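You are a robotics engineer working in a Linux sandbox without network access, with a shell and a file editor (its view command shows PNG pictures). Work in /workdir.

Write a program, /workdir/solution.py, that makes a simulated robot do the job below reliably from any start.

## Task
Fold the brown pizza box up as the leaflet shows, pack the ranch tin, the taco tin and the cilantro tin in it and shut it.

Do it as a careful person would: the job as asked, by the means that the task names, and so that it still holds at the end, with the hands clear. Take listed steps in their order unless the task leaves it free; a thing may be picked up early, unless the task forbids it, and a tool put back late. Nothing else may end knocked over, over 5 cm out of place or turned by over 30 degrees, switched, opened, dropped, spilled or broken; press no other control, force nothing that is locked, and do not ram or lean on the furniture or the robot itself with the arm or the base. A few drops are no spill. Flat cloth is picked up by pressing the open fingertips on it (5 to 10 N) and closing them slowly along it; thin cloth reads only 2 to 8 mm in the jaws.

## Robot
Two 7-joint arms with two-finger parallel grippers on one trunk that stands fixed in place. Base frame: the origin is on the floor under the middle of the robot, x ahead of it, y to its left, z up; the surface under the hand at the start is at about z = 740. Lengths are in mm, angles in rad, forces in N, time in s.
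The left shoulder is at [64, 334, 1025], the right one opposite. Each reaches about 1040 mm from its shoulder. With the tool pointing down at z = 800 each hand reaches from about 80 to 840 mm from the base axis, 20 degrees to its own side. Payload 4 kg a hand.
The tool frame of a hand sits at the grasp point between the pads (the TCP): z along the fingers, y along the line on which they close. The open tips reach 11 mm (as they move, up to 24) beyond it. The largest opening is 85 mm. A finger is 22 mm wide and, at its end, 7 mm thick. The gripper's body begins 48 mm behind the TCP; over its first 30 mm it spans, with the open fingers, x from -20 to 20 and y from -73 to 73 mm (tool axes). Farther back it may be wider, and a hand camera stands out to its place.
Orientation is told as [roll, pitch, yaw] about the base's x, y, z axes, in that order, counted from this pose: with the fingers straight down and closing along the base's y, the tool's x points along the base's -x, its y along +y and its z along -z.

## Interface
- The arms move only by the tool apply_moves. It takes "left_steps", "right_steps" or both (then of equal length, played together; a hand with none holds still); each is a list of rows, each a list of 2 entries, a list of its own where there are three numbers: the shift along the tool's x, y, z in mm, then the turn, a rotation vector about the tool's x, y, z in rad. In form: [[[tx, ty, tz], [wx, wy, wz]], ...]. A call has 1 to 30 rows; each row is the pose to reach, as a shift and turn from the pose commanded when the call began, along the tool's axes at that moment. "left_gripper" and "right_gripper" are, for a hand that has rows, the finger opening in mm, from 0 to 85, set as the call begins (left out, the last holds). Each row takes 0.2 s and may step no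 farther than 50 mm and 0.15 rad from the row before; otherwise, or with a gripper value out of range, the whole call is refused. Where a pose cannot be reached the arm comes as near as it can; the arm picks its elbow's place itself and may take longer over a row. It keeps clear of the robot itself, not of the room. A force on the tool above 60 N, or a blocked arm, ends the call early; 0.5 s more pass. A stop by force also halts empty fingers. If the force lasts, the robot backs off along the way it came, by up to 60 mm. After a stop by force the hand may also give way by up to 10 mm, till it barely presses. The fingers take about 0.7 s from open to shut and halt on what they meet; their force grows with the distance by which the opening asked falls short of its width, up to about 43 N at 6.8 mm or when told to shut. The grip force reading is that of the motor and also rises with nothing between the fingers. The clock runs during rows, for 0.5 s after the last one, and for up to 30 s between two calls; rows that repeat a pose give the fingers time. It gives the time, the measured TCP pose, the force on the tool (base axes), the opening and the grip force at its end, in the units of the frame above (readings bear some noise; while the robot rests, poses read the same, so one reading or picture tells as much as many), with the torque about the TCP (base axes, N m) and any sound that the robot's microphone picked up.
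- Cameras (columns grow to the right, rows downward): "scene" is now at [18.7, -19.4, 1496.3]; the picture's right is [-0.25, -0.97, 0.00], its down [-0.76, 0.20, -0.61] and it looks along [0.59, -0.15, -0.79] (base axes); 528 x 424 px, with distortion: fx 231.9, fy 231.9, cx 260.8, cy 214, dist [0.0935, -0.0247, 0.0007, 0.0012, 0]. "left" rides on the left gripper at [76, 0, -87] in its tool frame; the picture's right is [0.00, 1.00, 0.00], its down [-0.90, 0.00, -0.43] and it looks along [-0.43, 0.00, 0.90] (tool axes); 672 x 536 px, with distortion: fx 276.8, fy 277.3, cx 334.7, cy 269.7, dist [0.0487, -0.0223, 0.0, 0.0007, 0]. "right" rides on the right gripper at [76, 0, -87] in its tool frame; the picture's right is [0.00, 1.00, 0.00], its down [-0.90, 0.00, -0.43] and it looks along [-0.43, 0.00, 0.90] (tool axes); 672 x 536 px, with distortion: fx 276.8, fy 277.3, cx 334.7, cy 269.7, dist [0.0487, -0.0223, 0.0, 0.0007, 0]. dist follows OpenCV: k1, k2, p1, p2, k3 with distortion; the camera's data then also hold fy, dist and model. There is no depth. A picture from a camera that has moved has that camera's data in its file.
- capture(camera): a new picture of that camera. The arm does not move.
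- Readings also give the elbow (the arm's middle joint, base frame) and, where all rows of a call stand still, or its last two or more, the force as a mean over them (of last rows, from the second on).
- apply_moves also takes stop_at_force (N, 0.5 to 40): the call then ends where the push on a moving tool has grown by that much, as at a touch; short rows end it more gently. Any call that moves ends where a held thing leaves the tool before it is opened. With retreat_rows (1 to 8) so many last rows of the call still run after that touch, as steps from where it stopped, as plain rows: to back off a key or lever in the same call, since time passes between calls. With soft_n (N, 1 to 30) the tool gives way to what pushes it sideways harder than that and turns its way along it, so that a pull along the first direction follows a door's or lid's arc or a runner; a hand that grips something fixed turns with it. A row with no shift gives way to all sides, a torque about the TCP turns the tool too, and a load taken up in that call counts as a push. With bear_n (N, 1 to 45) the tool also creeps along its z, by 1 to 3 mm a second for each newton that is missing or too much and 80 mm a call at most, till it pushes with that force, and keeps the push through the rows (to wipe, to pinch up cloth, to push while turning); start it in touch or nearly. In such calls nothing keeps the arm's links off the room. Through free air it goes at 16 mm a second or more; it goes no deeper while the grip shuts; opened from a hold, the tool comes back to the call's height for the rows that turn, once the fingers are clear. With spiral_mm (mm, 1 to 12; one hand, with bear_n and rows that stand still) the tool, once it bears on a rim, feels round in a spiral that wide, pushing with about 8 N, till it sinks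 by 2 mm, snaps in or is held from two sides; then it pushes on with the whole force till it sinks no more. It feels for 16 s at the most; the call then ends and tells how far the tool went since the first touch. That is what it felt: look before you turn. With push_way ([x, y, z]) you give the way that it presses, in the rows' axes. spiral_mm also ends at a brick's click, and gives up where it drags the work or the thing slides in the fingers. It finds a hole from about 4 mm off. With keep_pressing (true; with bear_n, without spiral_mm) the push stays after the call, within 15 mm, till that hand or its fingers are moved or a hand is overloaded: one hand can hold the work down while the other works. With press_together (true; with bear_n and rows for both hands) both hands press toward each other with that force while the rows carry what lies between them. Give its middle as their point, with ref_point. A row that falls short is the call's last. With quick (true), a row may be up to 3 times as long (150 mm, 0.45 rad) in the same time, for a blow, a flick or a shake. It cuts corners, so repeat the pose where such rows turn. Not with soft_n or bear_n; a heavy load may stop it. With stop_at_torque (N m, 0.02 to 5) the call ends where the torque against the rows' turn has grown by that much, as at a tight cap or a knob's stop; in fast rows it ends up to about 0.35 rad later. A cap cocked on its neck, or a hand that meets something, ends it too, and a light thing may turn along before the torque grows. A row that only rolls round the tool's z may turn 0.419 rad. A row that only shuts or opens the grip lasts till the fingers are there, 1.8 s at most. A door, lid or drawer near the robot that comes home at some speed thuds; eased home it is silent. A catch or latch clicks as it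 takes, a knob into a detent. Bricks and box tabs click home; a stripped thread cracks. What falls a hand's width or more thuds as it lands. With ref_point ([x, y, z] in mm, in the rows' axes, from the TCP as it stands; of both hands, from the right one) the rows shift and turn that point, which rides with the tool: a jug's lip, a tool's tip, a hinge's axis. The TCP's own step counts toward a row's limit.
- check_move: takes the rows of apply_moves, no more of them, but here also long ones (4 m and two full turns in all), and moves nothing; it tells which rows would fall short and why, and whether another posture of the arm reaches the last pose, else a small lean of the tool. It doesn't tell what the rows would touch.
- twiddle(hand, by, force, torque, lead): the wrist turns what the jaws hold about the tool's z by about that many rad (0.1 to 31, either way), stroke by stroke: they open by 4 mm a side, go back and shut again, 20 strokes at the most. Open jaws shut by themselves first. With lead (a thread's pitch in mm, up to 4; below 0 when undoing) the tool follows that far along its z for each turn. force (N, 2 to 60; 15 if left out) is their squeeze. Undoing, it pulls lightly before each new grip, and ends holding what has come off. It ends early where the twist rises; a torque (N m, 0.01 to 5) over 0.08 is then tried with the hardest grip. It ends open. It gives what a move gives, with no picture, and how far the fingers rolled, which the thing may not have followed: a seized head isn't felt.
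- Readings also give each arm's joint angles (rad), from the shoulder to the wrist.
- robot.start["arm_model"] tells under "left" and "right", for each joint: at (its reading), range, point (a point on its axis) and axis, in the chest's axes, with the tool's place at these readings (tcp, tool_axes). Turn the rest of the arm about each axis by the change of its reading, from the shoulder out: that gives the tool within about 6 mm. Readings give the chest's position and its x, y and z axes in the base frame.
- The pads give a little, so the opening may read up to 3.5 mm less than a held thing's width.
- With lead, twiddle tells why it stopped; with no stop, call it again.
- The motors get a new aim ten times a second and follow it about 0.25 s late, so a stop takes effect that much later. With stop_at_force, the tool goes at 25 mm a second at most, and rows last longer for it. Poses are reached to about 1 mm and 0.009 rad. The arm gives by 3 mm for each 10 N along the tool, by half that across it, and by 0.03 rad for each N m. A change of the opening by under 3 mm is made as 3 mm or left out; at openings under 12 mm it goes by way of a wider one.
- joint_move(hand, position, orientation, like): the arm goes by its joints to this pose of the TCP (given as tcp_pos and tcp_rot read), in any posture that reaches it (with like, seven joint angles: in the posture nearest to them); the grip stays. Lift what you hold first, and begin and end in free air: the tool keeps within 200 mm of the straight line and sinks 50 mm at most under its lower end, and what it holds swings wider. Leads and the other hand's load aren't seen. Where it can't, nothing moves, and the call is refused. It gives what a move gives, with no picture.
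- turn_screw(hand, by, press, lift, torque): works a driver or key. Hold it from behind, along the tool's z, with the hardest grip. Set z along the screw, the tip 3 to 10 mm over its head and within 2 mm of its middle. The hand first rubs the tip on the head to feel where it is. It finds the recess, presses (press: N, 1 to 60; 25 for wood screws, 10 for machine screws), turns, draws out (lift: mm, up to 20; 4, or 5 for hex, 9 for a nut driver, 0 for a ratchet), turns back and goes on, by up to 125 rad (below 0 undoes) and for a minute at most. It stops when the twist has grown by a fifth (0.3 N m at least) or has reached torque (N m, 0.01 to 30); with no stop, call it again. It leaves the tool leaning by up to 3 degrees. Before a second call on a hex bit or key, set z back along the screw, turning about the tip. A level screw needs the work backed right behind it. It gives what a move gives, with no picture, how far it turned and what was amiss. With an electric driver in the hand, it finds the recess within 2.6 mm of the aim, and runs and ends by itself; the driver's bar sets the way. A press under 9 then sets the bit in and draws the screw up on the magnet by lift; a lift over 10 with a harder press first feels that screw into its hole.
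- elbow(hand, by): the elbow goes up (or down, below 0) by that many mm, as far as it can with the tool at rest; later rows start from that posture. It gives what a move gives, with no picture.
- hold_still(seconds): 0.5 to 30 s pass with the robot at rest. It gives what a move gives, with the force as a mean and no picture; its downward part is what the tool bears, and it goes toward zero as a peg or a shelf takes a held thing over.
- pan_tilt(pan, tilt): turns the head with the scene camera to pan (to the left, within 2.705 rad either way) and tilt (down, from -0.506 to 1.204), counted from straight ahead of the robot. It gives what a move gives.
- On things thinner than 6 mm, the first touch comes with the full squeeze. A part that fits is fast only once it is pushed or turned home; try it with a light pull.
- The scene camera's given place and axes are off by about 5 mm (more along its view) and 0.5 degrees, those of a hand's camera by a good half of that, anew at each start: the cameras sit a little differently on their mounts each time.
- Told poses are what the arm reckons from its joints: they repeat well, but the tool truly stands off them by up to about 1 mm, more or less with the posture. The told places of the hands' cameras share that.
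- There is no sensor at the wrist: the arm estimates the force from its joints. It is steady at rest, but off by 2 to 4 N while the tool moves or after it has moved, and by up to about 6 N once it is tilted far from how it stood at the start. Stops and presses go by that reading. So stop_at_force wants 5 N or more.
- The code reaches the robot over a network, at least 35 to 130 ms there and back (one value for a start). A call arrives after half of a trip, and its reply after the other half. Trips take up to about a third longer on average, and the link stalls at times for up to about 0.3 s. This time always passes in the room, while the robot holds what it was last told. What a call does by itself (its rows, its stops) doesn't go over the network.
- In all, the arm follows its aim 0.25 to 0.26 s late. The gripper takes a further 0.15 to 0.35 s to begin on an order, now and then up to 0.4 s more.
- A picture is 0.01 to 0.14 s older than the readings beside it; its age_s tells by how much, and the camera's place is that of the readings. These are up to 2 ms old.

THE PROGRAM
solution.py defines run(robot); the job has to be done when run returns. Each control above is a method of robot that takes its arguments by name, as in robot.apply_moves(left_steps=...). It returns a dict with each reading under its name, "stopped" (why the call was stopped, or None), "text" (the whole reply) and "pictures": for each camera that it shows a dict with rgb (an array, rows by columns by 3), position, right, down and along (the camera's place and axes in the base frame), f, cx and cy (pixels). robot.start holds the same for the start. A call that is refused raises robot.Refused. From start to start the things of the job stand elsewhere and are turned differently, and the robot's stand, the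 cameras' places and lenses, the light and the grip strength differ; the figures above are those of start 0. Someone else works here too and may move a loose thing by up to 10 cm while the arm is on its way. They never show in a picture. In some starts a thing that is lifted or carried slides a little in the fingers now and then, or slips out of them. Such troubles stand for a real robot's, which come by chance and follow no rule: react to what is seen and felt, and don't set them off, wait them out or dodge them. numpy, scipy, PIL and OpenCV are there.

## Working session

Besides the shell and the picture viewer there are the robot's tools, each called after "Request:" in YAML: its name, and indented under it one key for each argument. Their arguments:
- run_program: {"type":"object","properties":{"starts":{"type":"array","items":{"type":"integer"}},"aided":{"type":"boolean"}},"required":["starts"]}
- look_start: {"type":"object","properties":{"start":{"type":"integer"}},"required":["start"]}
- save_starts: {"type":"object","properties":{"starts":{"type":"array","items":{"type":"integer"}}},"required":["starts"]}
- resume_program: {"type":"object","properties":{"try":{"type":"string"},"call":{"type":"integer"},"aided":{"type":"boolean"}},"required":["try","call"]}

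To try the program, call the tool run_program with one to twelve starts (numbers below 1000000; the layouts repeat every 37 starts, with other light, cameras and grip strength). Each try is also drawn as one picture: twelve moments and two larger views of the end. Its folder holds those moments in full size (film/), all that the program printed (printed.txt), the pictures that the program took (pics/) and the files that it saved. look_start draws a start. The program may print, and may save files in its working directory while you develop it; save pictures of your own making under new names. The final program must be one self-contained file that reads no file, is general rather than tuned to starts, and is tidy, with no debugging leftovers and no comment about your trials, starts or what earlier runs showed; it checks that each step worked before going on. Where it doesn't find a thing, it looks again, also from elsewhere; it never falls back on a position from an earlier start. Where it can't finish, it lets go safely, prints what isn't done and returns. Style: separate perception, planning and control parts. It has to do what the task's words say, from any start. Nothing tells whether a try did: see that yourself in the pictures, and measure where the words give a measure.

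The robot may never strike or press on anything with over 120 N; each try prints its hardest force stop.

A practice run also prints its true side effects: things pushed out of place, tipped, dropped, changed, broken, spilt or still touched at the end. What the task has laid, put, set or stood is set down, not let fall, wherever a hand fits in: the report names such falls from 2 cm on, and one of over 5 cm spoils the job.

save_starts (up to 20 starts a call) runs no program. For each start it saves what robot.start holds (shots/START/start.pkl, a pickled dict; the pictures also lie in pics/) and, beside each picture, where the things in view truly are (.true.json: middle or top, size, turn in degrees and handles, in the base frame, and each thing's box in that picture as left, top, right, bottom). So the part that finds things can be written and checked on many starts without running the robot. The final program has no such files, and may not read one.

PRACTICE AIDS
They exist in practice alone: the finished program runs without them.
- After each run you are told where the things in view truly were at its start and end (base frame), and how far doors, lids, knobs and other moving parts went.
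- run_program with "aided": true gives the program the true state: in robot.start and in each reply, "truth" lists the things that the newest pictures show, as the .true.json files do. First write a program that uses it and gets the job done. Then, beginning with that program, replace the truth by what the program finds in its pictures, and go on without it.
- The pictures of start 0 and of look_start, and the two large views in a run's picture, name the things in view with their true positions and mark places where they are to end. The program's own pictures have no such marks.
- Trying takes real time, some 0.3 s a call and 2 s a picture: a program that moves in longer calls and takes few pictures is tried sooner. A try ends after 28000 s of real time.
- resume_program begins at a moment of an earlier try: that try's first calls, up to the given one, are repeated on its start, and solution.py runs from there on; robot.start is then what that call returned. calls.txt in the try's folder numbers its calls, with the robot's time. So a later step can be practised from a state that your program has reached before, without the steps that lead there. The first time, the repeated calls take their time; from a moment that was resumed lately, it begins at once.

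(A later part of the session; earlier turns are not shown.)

```bash
cd /workdir && cat src/34_table* src/40_planning*
```

```text
def find_table_edge(pictures, blank):
    """The x of the table's front edge, or None: a long step in colour that two views agree on."""
    xs, ys = np.arange(blank.x - 420, blank.x - 50, 2.0), np.arange(blank.y - 350, blank.y + 420, 4.0)
    x, y = np.meshgrid(xs, ys, indexing="ij")
    on = blank.local(np.dstack([x, y, 0 * x]))
    bare = (np.abs(on[..., 0]) > 150) | (on[..., 1] < -205) | (on[..., 1] > 350)
    votes = []
    for picture in pictures:
        layers = picture.layers.copy()
        layers[..., CLEAR] = 1
        top = cv2.blur(picture.top_view(xs, ys, 0, layers), (5, 3))
        beyond, before = np.roll(top, -3, 0), np.roll(top, 3, 0)
        usable = bare & (np.minimum(beyond, before)[..., CLEAR] > 0.99) & (beyond[..., TINT] > 0.3)
        usable[:4] = usable[-4:] = False
        change = beyond - before
        step = np.minimum(np.hypot(change[..., BRIGHT], 2 * change[..., TINT]) / 0.3, 1)
        votes.append((step * usable).sum(1) / np.maximum(usable.sum(1), 40))
    agreed = np.sort(votes, 0)[-2]
    if agreed.max() < 0.55:
        return None
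    return xs[agreed > 0.9 * agreed.max()].max() - 4


def find_clear_depth(pictures, blank):
    """The x up to which the table behind the blank is seen to be bare."""
    xs, ys = np.arange(blank.x + 100, blank.x + 330, 4.0), np.arange(-130, 260, 5.0)
    bare = np.any([picture.top_view(xs, ys, 0)[..., CLEAR] > 0.9 for picture in pictures], 0)
    return xs[np.argmin(np.r_[bare[:-1].mean(1) > 0.85, False])]


# How pure a tin's colour is, from log red, green and blue: near 1 on the tin, 0 on all else.
TIN_COLOURS = {
    "ranch": lambda r, g, b: np.minimum((b - r) / 0.8, (b - g) / 0.25),
    "taco": lambda r, g, b: np.minimum((r - g - 0.22) / 0.7, (r - b) / 0.9),
    "cilantro": lambda r, g, b: np.minimum((g - r) / 0.5, (g - b) / 0.45),
}
Tin = namedtuple("Tin", "foot likeness")


def centroid(polygon):
    moments = cv2.moments(polygon)
    return vec(moments["m10"], moments["m01"]) / max(moments["m00"], 1e-9)


def tin_outline(picture, foot):
    """The outline in the picture of a tin that stands on this point."""
    around = np.linspace(0, 2 * np.pi, 36, endpoint=False)
    ring = foot + TIN_RADIUS * np.c_[np.cos(around), np.sin(around), 0 * around]
    return cv2.convexHull(np.stack(picture.project(np.vstack([ring, ring + TIN_HEIGHT * UP])), -1))


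def find_tin(picture, name, height=BOARD_HEIGHT):
    """The tin of this name, taken to stand at this height above the table, or None."""
    smooth = cv2.GaussianBlur(picture.colour, (0, 0), 1)
    purity = TIN_COLOURS[name](*np.moveaxis(smooth, -1, 0)) * (smooth.max(2) > 3.2)
    tins = []
    for level in (0.5, 0.35, 0.2):
        patch = cv2.morphologyEx((purity > level).astype(np.uint8), cv2.MORPH_OPEN, np.ones((3, 3)))
        patch = cv2.morphologyEx(patch, cv2.MORPH_CLOSE, np.ones((7, 7)))
        for contour in cv2.findContours(patch, cv2.RETR_EXTERNAL, cv2.CHAIN_APPROX_SIMPLE)[0]:
            x, y, width, rows = cv2.boundingRect(contour)
            if cv2.contourArea(contour) > 60 and purity[y:y + rows, x:x + width].max() > 0.5:
                tins.append(tin_under(picture, cv2.convexHull(contour).astype(np.float32), height))
    return max((tin for tin in tins if tin and tin.likeness > 0.3), key=lambda tin: tin.likeness, default=None)


def tin_under(picture, patch, height):
    """The tin that would show where this patch does, and how well their outlines agree."""
    place, axes = picture.camera()
    middle = centroid(patch)
    ray = np.r_[(middle - (picture.data["cx"], picture.data["cy"])) / picture.data["f"], 1] @ axes
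    if unit(ray)[2] > -0.3:
        return None
    foot = place + ray * (TABLE_Z + height + TIN_HEIGHT / 2 - place[2]) / ray[2] - TIN_HEIGHT / 2 * UP
    for _ in range(3):
        shown = [centroid(tin_outline(picture, foot + d)) for d in (0 * EX, EX, EY)]
        slopes = np.c_[shown[1] - shown[0], shown[2] - shown[0]]
        foot[:2] += np.linalg.lstsq(slopes, middle - shown[0], rcond=None)[0]
    outline = tin_outline(picture, foot)
    common = cv2.intersectConvexConvex(outline, patch)[0]
    return Tin(foot, common / (cv2.contourArea(outline) + cv2.contourArea(patch) - common))


def stands_on_board(picture, foot):
    """Whether the ground about a tin is the grey board rather than wood or card."""
    around = np.linspace(0, 2 * np.pi, 48, endpoint=False)
    ring = picture.sample((foot + 42 * np.c_[np.cos(around), np.sin(around), 0 * around])[None])[0]
    lit = ring[ring[:, BRIGHT] > 3.9]
    return len(lit) == 0 or np.mean(lit[:, TINT] < GREY_TINT) > 0.5


def find_standing_tin(picture, name):
    """The tin of this name, on the board or off it, or None."""
    tin = find_tin(picture, name)
    return tin if tin is None or stands_on_board(picture, tin.foot) else find_tin(picture, name, CARD / 2)


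def lid_is_down(picture, frame, angles):
    """A lid that is down hides the tins, and lies too low to hide the sides' edges."""
    tins = [find_tin(picture, name, CARD) for name in TIN_COLOURS]
    return (sum(tin.likeness > 0.6 for tin in tins if tin) < 2
            and all(80 < measure_fold(picture, frame, angles, name) < 100 for name in pair("side")))


# ======================================================================================
# Planning
#
# A path is a list of ways. A way tells, in some frame, where the fingertips are to be, the
# tool's axes, and the force that the work puts on them there, which the arm must allow for.
# The point meant lies "corner" mm along the tool's x from the middle of the fingertips.
# ======================================================================================

Way = namedtuple("Way", "tip R force corner gap", defaults=((0, 0, 0), 0.0, 0.0))

HALF_WIDTH, HALF_THICKNESS = 11.0, 5.0
# Each hand leans away from the other, with its camera on the outer side.
LEANING = {"left": tool_axes(270, -15), "right": tool_axes(90, 15)}
TIN_PLACES = [(-44, -18), (0, 34), (44, -18)]
TIN_WIDTH, TIN_OPENING = 2 * TIN_RADIUS, 68


def tip_reach(gap):
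    """How far beyond the TCP the fingertips stand at this opening."""
    return np.sqrt(57.5 ** 2 - (gap / 2 - 5.6) ** 2) - 33.1


def leaning(hand, x, y, z, force=(0, 0, 0)):
    return Way((x, y, z), LEANING[hand], force, HALF_WIDTH)


def plan_work_frames(blank, edge, clear_to, tins):
    """Where to fold the tray and where to fold the lid.

    The arms work best about 500 mm from the robot, but the bottom must stay on the table, the far
    side must keep off what stands behind the blank, and the front wall off the board.
    """
    nearest = (blank.x - 130 if edge is None else edge) + 80
    x = min(max(500, nearest), max(blank.x - 20, clear_to - 180))
    y = max(-30, max((foot[1] + 315 for foot in tins), default=blank.y + 30))
    return Frame(x, y, 0), Frame(x, max(-75, y - 100), 0)


def plan_drag(blank, goal):
    """The frames for the fingertips to follow, and where the blank should end: it lags behind them."""
    apart = blank.apart(goal)
    stroke = apart + min(0.5 * apart + 10, 40)
    return (blank.path_to(blank.toward(goal, stroke / apart), 25),
            blank.toward(goal, (0.66 * stroke - 8) / apart))


class Crease(namedtuple("Crease", "hinge inward length R half corner rise radius pushes")):
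    """A panel that lies flat, with the way the closed fingers stand at its free edge.

    They push on that edge and go up by "rise" on an arc, so that friction takes it along;
    the panel then stays up far enough for them to get under it and sweep it over.
    """

    def way(self, tip, force=(0, 0, 0)):
        return Way(tip, self.R, force, self.corner)

    def edge(self, outside=0.0, height=0.0):
        return self.hinge - self.inward * (self.length + self.half + outside) + height * UP

    def moved(self, shift):
        return self._replace(hinge=self.hinge + shift)

    def approach(self):
        return [self.way(self.edge(7, 75)), self.way(self.edge(7, 15)), self.way(self.edge(7, 3)),
                self.way(self.edge(7), 3 * UP), self.way(self.edge(1), 3 * UP - 2 * self.inward),
                self.way(self.edge(), 3 * UP - 6 * self.inward)]

    def arc(self, height):
        return height * UP + self.inward * (self.radius - np.sqrt(self.radius ** 2 - max(0, height - 3) ** 2))

    def let_go(self):
        return [self.way(self.edge(10, 0.6 * self.rise)), self.way(self.edge(11, 10))]

    def sweep(self, angle, push):
        """The fingers behind the panel at this angle, pushing it on."""
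        sin, cos = np.sin(angle * DEG), np.cos(angle * DEG)
        along, normal = UP * sin - self.inward * cos, self.inward * sin + UP * cos
        on_hinge = self.hinge + (UP - normal) * CARD / 2 - self.inward * self.half
        if angle > 90:
            return self.way(on_hinge + along * (self.length - np.interp(angle, [90, 135, 175], [14, 11, 8])),
                            -push * normal)
        tip = on_hinge + along * self.length - 14 * UP
        tip[2] = max(tip[2], CARD / 2)
        return self.way(tip, -push * (self.inward * (1 + cos) + 0.3 * cos * UP))

    def sweep_over(self, end):
        angles = [a for a in (23, 29, 36, 44, 53, 64, 77, 90, 102, 114, 126, 138, 150, 162) if a < end - 4]
        entry = [self.sweep(14, -2), self.sweep(16, 0), self.sweep(17, 2.5), self.sweep(18, 5)]
        return entry + [self.sweep(a, 5) for a in angles + [end]]

    def sweep_back(self, end):
        ways = [self.sweep(a, 0) for a in (155, 135, 115, 98, 80, 64) if a < end - 5]
        return ways + [self.way(ways[-1].tip + 65 * UP)]

    def angle_at(self, tip):
        """The panel's angle, from where the fingers stand on it past the upright."""
        return 177.5 - np.arctan2(tip[2] - CARD / 2, (tip - self.hinge) @ self.inward + self.half) / DEG


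def side_crease(sx):
    return Crease(vec(sx * SIDE_X, -20, 0), -sx * EX, SIDE_LENGTH, LEANING["right"],
                  HALF_THICKNESS, HALF_WIDTH, 31, SIDE_LENGTH, (17, 19.5, 22))


def wing_crease(sx):
    return Crease(vec(sx * LID_X, 240, 0), -sx * EX, WING_LENGTH, LEANING["left"],
                  HALF_THICKNESS, HALF_WIDTH, 26, WING_LENGTH, (16, 18.5, 21))


FRONT_CREASE = Crease(vec(0, -WALL_Y, 0), EY, FRONT_LENGTH, tool_axes(90, 2),
                      HALF_WIDTH, 0, 47, 66, (13, 15))
FLAP_CREASE = Crease(vec(0, FLAP_Y, 0), -EY, FLAP_LENGTH, tool_axes(270, 2),
                     HALF_WIDTH, 0, 26, FLAP_LENGTH, (16, 18.5, 21))


def ear_paths(hand, sx, sy):
    """Round an ear from the outside until it lies along its side, and the way back."""
    def path(*points):
        return [Way((sx * x, sy * y, z), LEANING[hand]) for x, y, z in points]

    out = 122 if sy < 0 else 117
    there = path((145, 92, 85), (145, 92, 22), (135, 108, 22), (118, out, 22), (95, out, 22), (70, 108, 22),
                 (57, 86, 22), (60, 62, 22), (72, 48, 22), *[(80, 45, 22)] * 10)
    back = path((70, 50, 22), (58, 66, 22), (56, 88, 22), (62, 108, 22), (66, 118, 22), (66, 118, 85))
    return there, back


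def straighten_path(sx):
    """Push a side upright from the outside."""
    return [leaning("right", sx * x, -30, z) for x, z in
            ((135, 95), (135, 32), (110, 32), (97, 32), (97, 32), (115, 32), (125, 40), (125, 95))]


def front_sweep_path():
    """Raise the front wall with the fingers' flat side, which grips the edge and then gets deep behind it."""
    def way(tip, lean):
        return Way(tip, tool_axes(90, lean), corner=-HALF_WIDTH)

    def at_edge(angle, lean, under, push):
        edge = vec(0, -137, 2) + turn(EX, -angle) @ vec(0, -54, 0)
        return way(edge + turn(EX, lean) @ vec(0, push, -under), lean)

    def on_arc(angle, lean, radius=64):
        return way(vec(0, -WALL_Y, CARD / 2) + turn(EX, -angle) @ vec(0, -radius, 0), lean)

    entry = ((8, 3, 7, -8), (8, 3, 7, 0), (10, 4, 7, 2), (15, 9, 7, 3), (22, 17, 8, 3), (32, 23, 12, 3),
             (42, 25, 18, 2), (53, 25, 25, 1), (64, 25, 31, -1))
    over = ((27, 25), (37, 25), (48, 22), (60, 18), (72, 14), (84, 10), (94, 5), *[(99, 0)] * 4)
    return ([at_edge(*step) for step in entry] + [on_arc(*step) for step in over]
            + [on_arc(angle, 0, 70) for angle in (88, 70, 52)] + [way((0, -165, 66), 0)])


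def astride_front(inner_y, z, gap, force=(0, 0, 0), lean=0.0):
    """The open fingers at the front wall, told by the one that is, or will be, inside the box."""
    R = tool_axes(180, lean)
    return Way(vec(0, inner_y, z) - turn(EX, lean) @ EY * gap / 2, R, force, 0, gap)


def roll_stages(half_rolled):
    """Openings and paths that roll the inner wall over the ears and down into the tray.

    One finger rolls it while the other backs the front wall. The tool leans while it presses down,
    because an open finger curls up under a push along its length.
    """
    if half_rolled:
        onto = [(85, (-70, 160, 35), (-70, 74, 35), (-55, 75, 35), (-40, 82, 35), (-28, 90, 35), (-18, 93, 35)),
                (50, *[(-47, 73, 35)] * 4)]
    else:
        onto = [(50, (-165, 66, 8), (-145, 68, 10), (-128, 76, 14), (-110, 84, 20), (-92, 87, 26), (-75, 85, 30),
                 (-59, 78, 30))]
    down = [(50, (-48, 68, 28), (-42, 57, 23), (-41, 47, 17), (-42, 38, 12)),
            (42, (-45, 33, 8), (-47, 29, 5), (-48, 27, 3), (-48, 27, 3)),
            (34, *[(-56, 20, 0)] * 4),
            (27, *[(-62, z, 0) for z in (14, 8, 5, 5)])]
    return [(gap, [astride_front(y, z, gap, lean=lean) for y, z, lean in steps]) for gap, *steps in onto + down]


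def on_rim(lean, press=20.0, height=0.0):
    """The right fingertips on the top of the front wall, and a little over its inner edge."""
    return Way((0, RIM_Y - 0.8, RIM_Z + height), tool_axes(90, lean), (0, -min(5, press / 4), press))


def pinching_front(tilt=0.0, press=0.0):
    """The right fingers shut on the front wall, with the box tipped up on its front edge."""
    way, pivot, R = astride_front(-78.2, 9, 10, (0, 0, press)), vec(0, -WALL_Y - CARD / 2, 0), turn(EX, tilt)
    return way._replace(tip=pivot + R @ (way.tip - pivot), R=R @ way.R)


def lid_plane(angle, slack):
    """The lid's hinge, length axis and inner normal when it has swung up by this angle in all."""
    wall = min(angle - min(angle, slack), 90)
    hinge = vec(0, WALL_Y, CARD / 2) + turn(EX, wall) @ EY * WALL_HEIGHT
    return hinge, turn(EX, angle) @ EY, turn(EX, angle) @ UP


def under_lid(angle, length, push=2.0):
    """The left fingers behind a lid of this length, lifting it: first by its edge, then by its face.

    They slide up along the edge as they go, which spares the lid's own crease.
    """
    R = tool_axes(270, -30)
    hinge, along, normal = lid_plane(angle, min(18, angle / 2))
    down, face = R[:, 2], -R[:, 0]
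    if normal @ down >= 0:
        on_face = hinge + (length - np.interp(angle, [60, 90], [25, 38])) * along
        return Way(on_face - normal * (CARD / 2 - push) - HALF_WIDTH * face, R)
    edge = hinge + length * along - normal * CARD / 2
    under = min(np.interp(angle, [18, 55], [50, 25]), (edge[2] - HALF_WIDTH * face[2] - 8) / -down[2])
    return Way(edge - face * (HALF_WIDTH - push) + down * under, R)


def behind_lid(height):
    """The left fingers clear of the lid's end, and upright enough to spare what stands beside the table."""
    return Way((0, FLAP_Y + FLAP_LENGTH + 22, height), tool_axes(270, -5))


def over_lid(y):
    return Way((0, y, 215), tool_axes(270, -5))


def lay_back_path():
    """Down with the raised lid onto the table."""
    R, hinge = tool_axes(270, -5), vec(0, WALL_Y, CARD)
    arc = [Way(hinge + turn(EX, angle) @ EY * 195, R, corner=HALF_WIDTH) for angle in (56, 46, 36, 26, 17, 9, 3)]
    return arc + [Way(hinge + 195 * EY, R, 5 * UP, HALF_WIDTH)]


def on_lid(angle, push=2.0):
    """The left fingertips on the middle of the lid's outside, shutting it."""
    R = tool_axes(270, -30)
    hinge, along, normal = lid_plane(angle, 10)
    face = -R[:, 0]
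    tip = hinge + 85 * along - normal * (CARD / 2 - push) - HALF_WIDTH * face
    if angle > 150:
        tip -= normal * 2 * HALF_WIDTH * abs(normal @ face)
    return Way(tip, R)


def tin_tool(heading, tilt):
    """A tool that points along this heading and down, with the line of the fingers level."""
    return turn(UP, heading) @ turn(EY, -tilt) @ POINTING_DOWN


def about_tin(foot, R, tilt):
    """The fingers about a tin that they grip at this tilt, their lower corner just off its base."""
    height = 2.5 + HALF_WIDTH * np.sin(tilt * DEG)
    beyond = (TIN_HEIGHT / 2 - height) / np.cos(tilt * DEG)
    return Way(foot + TIN_HEIGHT / 2 * UP + beyond * R[:, 2], R, gap=TIN_WIDTH)


def holding_tin(tilt, x, y, height):
    """A tin that was gripped at this tilt, held with the tool more upright, to stay clear of the rim."""
    lean = max(min(tilt, 15), tilt - 12)
    return about_tin(vec(x, y, height + TIN_RADIUS * np.sin((tilt - lean) * DEG)), tin_tool(0, lean), tilt)


def plan_tin_lift(foot, box):
    """How high a tin is to be lifted from here: over the other tins, and over the rim if that is near."""
    near_box = np.abs(box.local(TABLE.world(foot))[:2]).max() < 150
    return RIM_Z + 15 - foot[2] if near_box else TIN_HEIGHT + 12


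def hand_blocks(gap):
    """Blocks that enclose a hand, by their lower and upper corners in tool axes from the fingertips."""
    blocks = ((-11, 11, gap / 2 + 7, 0, 20), (-12, 12, gap / 2 + 16, 20, 45), (-20, 20, 73, 45, 100),
              (-48, 48, 48, 100, 335), (20, 100, 35, 80, 125))
    return (np.array([(x, -y, -back) for x, _, y, _, back in blocks]),
            np.array([(x, y, -front) for _, x, y, front, _ in blocks]))


def crowding(way, obstacles, margin=5.0):
    """How far the worst of these points reaches into the room that the hand needs."""
    lower, upper = hand_blocks(TIN_OPENING)
    points = ((obstacles - way.tip) @ way.R)[:, None]
    return max(0.0, margin + np.minimum(points - lower, upper - points).min(2).max())


def tin_obstacles(foot, others, wall_y, box):
    """Points on the other tins, on the tray's rim, and on the wall that may stand beyond the tins."""
    around, along = np.linspace(0, 2 * np.pi, 24), np.linspace(-1, 1, 25)
    ring = np.c_[TIN_RADIUS * np.cos(around), TIN_RADIUS * np.sin(around), np.full(24, TIN_HEIGHT)]
    rim = [(x, y, RIM_Z) for t in along for side in (1, -1) for x, y in ((side * 90, t * 85), (t * 90, side * 79))]
    wall = [(foot[0] + 200 * t, wall_y, z) for t in along for z in range(20, 340, 20)]
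    return np.vstack([*[other + ring for other in others], TABLE.local(box.world(rim)), wall])


def plan_tin_grip(foot, obstacles, shoulder):
    """The heading and tilt to take a tin with: within reach, clear of all else, and leaning off the wall."""
    def cost(grip):
        way = about_tin(foot, tin_tool(*grip), grip[1])
        reach = np.linalg.norm(TABLE.world(way.tip) + 60 * UP - 335 * way.R[:, 2] - shoulder)
        return grip[1] + abs(grip[0] + 60) / 10 + 2 * max(0, reach - 700) + 4 * crowding(way, obstacles)

    return min(((heading, tilt) for heading in range(-150, 21, 10) for tilt in range(10, 39, 4)), key=cost)


def lies_packed(place):
    """Whether a tin at this place of the box frame leaves room for the wings, the flap and the back wall."""
    return abs(place[0]) < 53 and -40 < place[1] < 47


def plan_tin_place(wanted, taken):
    """The place nearest to the wanted one that leaves room for the fingers beside the tins that are in."""
    def cost(place):
        near = [max(0, 2 * TIN_RADIUS + 12 - np.hypot(place[0] - x, max(0, abs(place[1] - y) - 6))) for x, y in taken]
        return np.hypot(*(place - vec(*wanted))) + 20 * sum(near)

    return min((vec(x, y) for x in range(-44, 45, 4) for y in range(-22, 39, 4)), key=cost)
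```

```bash
cd /workdir && cat src/50_control*
```

```text
# ======================================================================================
# Control
# ======================================================================================

JOINT_STIFFNESS = 1e3 * vec(880, 500, 750, 1500, 290, 290, 290)
SPIN_FROM = {"left": -35.0, "right": 30.0}
MOST_ROWS, ROW_TURN = 30, 0.12


class Chain:
    """An arm's kinematics."""

    def __init__(self, start, hand):
        model = start["arm_model"][hand]
        chest, axes = np.array(start["chest position"]), np.array(start["chest axes"])
        self.at, self.axes = np.array(model["at"]), unit(np.array(model["axis"]) @ axes)
        self.points, self.tcp = chest + np.array(model["point"]) @ axes, chest + np.array(model["tcp"]) @ axes
        self.R = Rotation.from_matrix((np.array(model["tool_axes"]) @ axes).T).as_matrix()
        self.shoulder = self.points[1]

    def forward(self, q):
        """The tool's pose, and its Jacobian as shifts and turns for each joint."""
        R, t, points, axes = np.eye(3), np.zeros(3), [], []
        turns = Rotation.from_rotvec(self.axes * (q - self.at)[:, None]).as_matrix()
        for axis, point, joint in zip(self.axes, self.points, turns):
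            points.append(R @ point + t)
            axes.append(R @ axis)
            R, t = R @ joint, t + R @ (point - joint @ point)
        tcp = R @ self.tcp + t
        return Pose(tcp, R @ self.R), np.cross(axes, tcp - np.array(points)).T, np.array(axes).T

    def posture(self, pose):
        """Joint angles for a pose, with the elbow up."""
        q, free = vec(0.4, 0.7, 0, 1.3, 0, 1.1, 0), [0, 1, 3, 4, 5, 6]
        now, _, turns = self.forward(q)
        q[6] = Rotation.from_matrix(pose.R @ now.R.T).as_rotvec() @ turns[:, 6]
        for _ in range(40):
            now, shifts, turns = self.forward(q)
            error = np.r_[(pose.p - now.p) / 300, Rotation.from_matrix(pose.R @ now.R.T).as_rotvec()]
            if np.linalg.norm(error) < 1e-3:
                break
            J = np.vstack([shifts / 300, turns])[:, free]
            step = J.T @ np.linalg.solve(J @ J.T + 1e-3 * np.eye(6), error)
            q[free] += step * min(1, 0.4 / np.abs(step).max())
        q[6] = (q[6] + np.pi) % (2 * np.pi) - np.pi
        return q

    def compliance(self, pose):
        """The matrix that takes a force on the tool to how far it gives."""
        shifts = self.forward(self.posture(pose))[1]
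        return shifts / JOINT_STIFFNESS @ shifts.T


class Rig:
    """The robot, with its latest readings."""

    def __init__(self, robot):
        self.robot, self.reading, self.clicks = robot, robot.start, 0
        self.left, self.right = self.arms = Arm(self, "left"), Arm(self, "right")

    def call(self, control, **arguments):
        try:
            reply = getattr(self.robot, control)(**arguments)
        except self.robot.Refused as refusal:
            raise Trouble(f"{control} was refused ({refusal})")
        if control != "capture":
            self.reading = reply
            self.clicks += sum(line.count("click") for line in reply["text"].splitlines() if "heard" in line)
        return reply

    def wait(self, seconds):
        self.call("hold_still", seconds=seconds)

    def play(self, paths, grips=None, may_stop=False, **options):
        """Take the arms through lists of poses together; tell whether they got to the end."""
        while any(paths.values()):
            count = max(map(len, paths.values()))
            paths = {arm: poses + poses[-1:] * (count - len(poses)) for arm, poses in paths.items()}
            count = min(count, MOST_ROWS)
            arguments = {f"{arm.name}_gripper": gap for arm, gap in (grips or {}).items() if gap is not None}
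            arguments.update({f"{arm.name}_steps": arm.rows(poses[:count]) for arm, poses in paths.items()})
            stopped, grips = self.call("apply_moves", **arguments, **options)["stopped"], None
            if not stopped:
                for arm, poses in paths.items():
                    arm.aim, paths[arm] = poses[count - 1], poses[count:]
                continue
            row = re.search(r"row (\d+)", stopped)
            done = int(row[1]) - 1 if row else count - 1
            paths = {arm: paths[arm][done:] if arm in paths else [arm.aim] for arm in self.arms}
            for arm in self.arms:
                arm.aim = arm.unloaded()
            if may_stop:
                return False
            # Card that snaps away between the fingers counts as a lost load; that does no harm.
            if "left the tool" not in stopped:
                raise Trouble(f"the arm was stopped ({stopped})")
            paths = {arm: arm.through(poses, 30) for arm, poses in paths.items()}
        return True


class Arm:
    """One arm. Its aim is the pose last commanded, from which the next rows are counted."""

    def __init__(self, rig, name):
        self.rig, self.name = rig, name
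        self.chain = Chain(rig.reading, name)
        self.aim, self.mount = self.pose, np.zeros(6)

    def read(self, what):
        return np.array(self.rig.reading[f"{self.name}_{what}"], float)

    @property
    def pose(self):
        return Pose(self.read("tcp_pos"), Rotation.from_euler("xyz", self.read("tcp_rot")).as_matrix() @ POINTING_DOWN)

    @property
    def gap(self):
        return float(self.read("finger_gap"))

    def force(self, frame):
        return self.read("ft_force") @ frame.R

    def tip(self, frame, corner=0.0):
        p, R = self.pose
        return frame.local(p + R @ vec(corner, 0, tip_reach(self.gap)))

    def unloaded(self):
        """Where the tool would stand without the force that is on it."""
        pose = self.pose
        return Pose(pose.p - self.chain.compliance(pose) @ self.read("ft_force"), pose.R)

    def look(self):
        return Picture(self.rig.call("capture", camera=self.name)["pictures"][self.name], self.mount)

    def pose_for(self, frame, way):
        R = frame.R @ way.R
        pose = Pose(frame.world(way.tip) - R @ vec(way.corner, 0, tip_reach(way.gap)), R)
        if np.any(way.force):
            pose = Pose(pose.p - self.chain.compliance(pose) @ frame.R @ way.force, R)
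        return pose

    def rows(self, poses):
        p, R = self.aim
        return [[(R.T @ (pose.p - p)).tolist(), Rotation.from_matrix(R.T @ pose.R).as_rotvec().tolist()]
                for pose in poses]

    def tilt_and_spin(self, R):
        """A tool's turn as a tilt, and a spin within the range that the wrist can roll."""
        axis = np.cross(-UP, R[:, 2])
        tilt = unit(axis) * np.arctan2(np.linalg.norm(axis), -R[2, 2])
        level = Rotation.from_rotvec(-tilt).as_matrix() @ R @ POINTING_DOWN
        lowest = SPIN_FROM[self.name]
        return np.r_[tilt, ((np.arctan2(level[1, 0], level[0, 0]) / DEG - lowest) % 360 + lowest) * DEG]

    def through(self, poses, step):
        """The poses with others put between them, so that no row is too long."""
        rows, last = [], self.aim
        for pose in poses:
            a, b = self.tilt_and_spin(last.R), self.tilt_and_spin(pose.R)
            angle = np.linalg.norm(b[:3] - a[:3]) + abs(b[3] - a[3])
            count = max(1, int(np.ceil(max(np.linalg.norm(pose.p - last.p) / step, angle / ROW_TURN) - 1e-6)))
            for share in np.arange(1, count + 1) / count:
                c = a + (b - a) * share
                rows.append(Pose(last.p + (pose.p - last.p) * share,
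                                 Rotation.from_rotvec(c[:3]).as_matrix() @ tool_axes(c[3] / DEG)))
            last = pose
        return rows

    def move(self, *poses, grip=None, step=40, **options):
        return self.rig.play({self: self.through(poses, step)}, {self: grip}, **options)

    def follow(self, frame, *ways, **options):
        return self.move(*[self.pose_for(frame, way) for way in ways], **options)

    def travel(self, frame, *ways, grip=None):
        """Follow ways through free air, and keep the elbow up, away from the wall."""
        self.follow(frame, *ways, grip=grip, step=45)
        goal = self.aim
        if np.linalg.norm(self.pose.p - goal.p) > 2.5:
            self.aim = self.pose
            self.move(goal)
        if np.linalg.norm(self.pose.p - goal.p) > 12:
            self.aim = self.pose
            raise Trouble(f"the {self.name} arm fell short of its pose")
        if abs(self.read("joint angles")[2]) > 0.3:
            self.rig.call("elbow", hand=self.name, by=80)

    def swing(self, frame, way):
        """Go to a way by the joints, into the elbow-up posture."""
        pose = self.pose_for(frame, way)
        stopped = self.rig.call("joint_move", hand=self.name, position=pose.p.tolist(),
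                                orientation=Rotation.from_matrix(pose.R @ POINTING_DOWN).as_euler("xyz").tolist(),
                                like=self.chain.posture(pose).tolist())["stopped"]
        self.aim = self.pose if stopped else pose
        if stopped:
            raise Trouble(f"the arm was stopped ({stopped})")

    def grip(self, gap, rows=4):
        self.move(*[self.aim] * rows, grip=gap)

    def rise(self, height):
        """Go straight up till the fingertips are this high above the table."""
        by = height - self.tip(TABLE)[2]
        if by > 0:
            self.move(Pose(self.pose.p + min(by, 10) * UP, self.aim.R), Pose(self.pose.p + by * UP, self.aim.R))

    def touch_down(self, frame, way, force=7):
        """Go slowly to a way, or till the hand or its load meets something."""
        self.follow(frame, way, step=4, stop_at_force=force, may_stop=True)
        if np.linalg.norm(self.pose.p - self.pose_for(frame, way).p) > 2:
            self.aim = Pose(self.pose.p, self.aim.R)

    def push_along(self, frame, shifts, direction, force):
        """Shift the tool while it keeps pushing along a direction; the aim is not known afterwards."""
        to_tool = self.aim.R.T @ frame.R
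        steps = [[(to_tool @ shift).tolist(), [0, 0, 0]] for shift in shifts]
        self.rig.call("apply_moves", **{f"{self.name}_steps": steps}, bear_n=force,
                      push_way=(to_tool @ direction).tolist())
        self.aim = Pose(self.unloaded().p, self.aim.R)


class Holder:
    """A hand that pins the card to the table with its closed fingertips."""

    MOST_GIVE = 31.0

    def __init__(self, arm, frame, y, press, above=75):
        self.arm, self.frame, self.spot = arm, frame, vec(0, y, CARD - 0.5)
        give = arm.chain.compliance(arm.pose_for(frame, self.way()))
        self.force = UP * min(press, self.MOST_GIVE / np.linalg.norm(give[:, 2]))
        arm.follow(frame, *[self.way(height) for height in (above, 15, 4, 0)],
                   *[self.way(0, share * self.force) for share in (0.33, 0.66, 1)], grip=0)
        if arm.force(frame)[2] < 0.4 * self.force[2] or abs(arm.tip(frame, HALF_WIDTH)[2] - CARD) > 6:
            raise Trouble("the holding hand did not come down on the card")
        self.force[:2] = np.clip(-1.1 * arm.force(frame)[:2], -7, 7)
        self.brace((0, 0, 0))

    def way(self, height=0.0, force=(0, 0, 0)):
        return leaning(self.arm.name, *(self.spot + height * UP), force)

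    def brace(self, force):
        """Lean against a push that the other hand is about to give."""
        self.arm.follow(self.frame, self.way(0, self.force + force))
        self.braced_at = self.arm.tip(self.frame)

    def drift(self):
        return (self.arm.tip(self.frame) - self.braced_at) * (1, 1, 0)

    def release(self, height=85):
        self.spot = self.spot + self.drift()
        self.arm.follow(self.frame, self.way(0, self.force / 2), self.way(), self.way(10), self.way(height))


def raise_edge(arm, frame, crease, holder):
    """Bend a flat panel up by friction on its edge; give the crease as the fingers found it."""
    for push in crease.pushes:
        found = crease.moved(holder.drift())
        arm.follow(frame, *found.approach(), grip=0)
        give = frame.R.T @ arm.chain.compliance(arm.aim) @ frame.R @ crease.inward * (push - 6)
        give -= crease.inward * (give @ crease.inward)
        arm.push_along(frame, [give * k for k in (0.3, 0.6, 0.8, 0.9, 1, 1, 1)], crease.inward, push)
        foot = arm.tip(frame, crease.corner)
        inside = (foot - found.edge()) @ crease.inward
        height, held = 0.0, abs(inside) < 12
        for _ in range(3):
            if not held or height > crease.rise - 2.5:
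                break
            heights = [h for h in (2, 4, 6, 8, *range(11, 50, 3)) if height + 1 < h < crease.rise - 1]
            arm.push_along(frame, [crease.arc(h) - crease.arc(height) for h in heights + [crease.rise] * 2],
                           crease.inward, push)
            height = arm.tip(frame, crease.corner)[2] - foot[2]
            held = -arm.force(frame) @ crease.inward > 3.5
        p, R = arm.pose.p, arm.aim.R
        if held:
            found = found.moved(crease.inward * np.clip(inside - 1, -5, 5))
            arm.move(Pose(p - frame.R @ (5 * crease.inward + 4 * UP), R),
                     *[arm.pose_for(frame, way) for way in found.let_go()], step=12)
            arm.aim = Pose(arm.pose.p, R)
            return found
        arm.move(Pose(p + 15 * UP, R), Pose(p + 45 * UP, R))
        arm.aim = Pose(arm.pose.p, R)
    arm.follow(frame, *found.approach()[:2])
    return found
```

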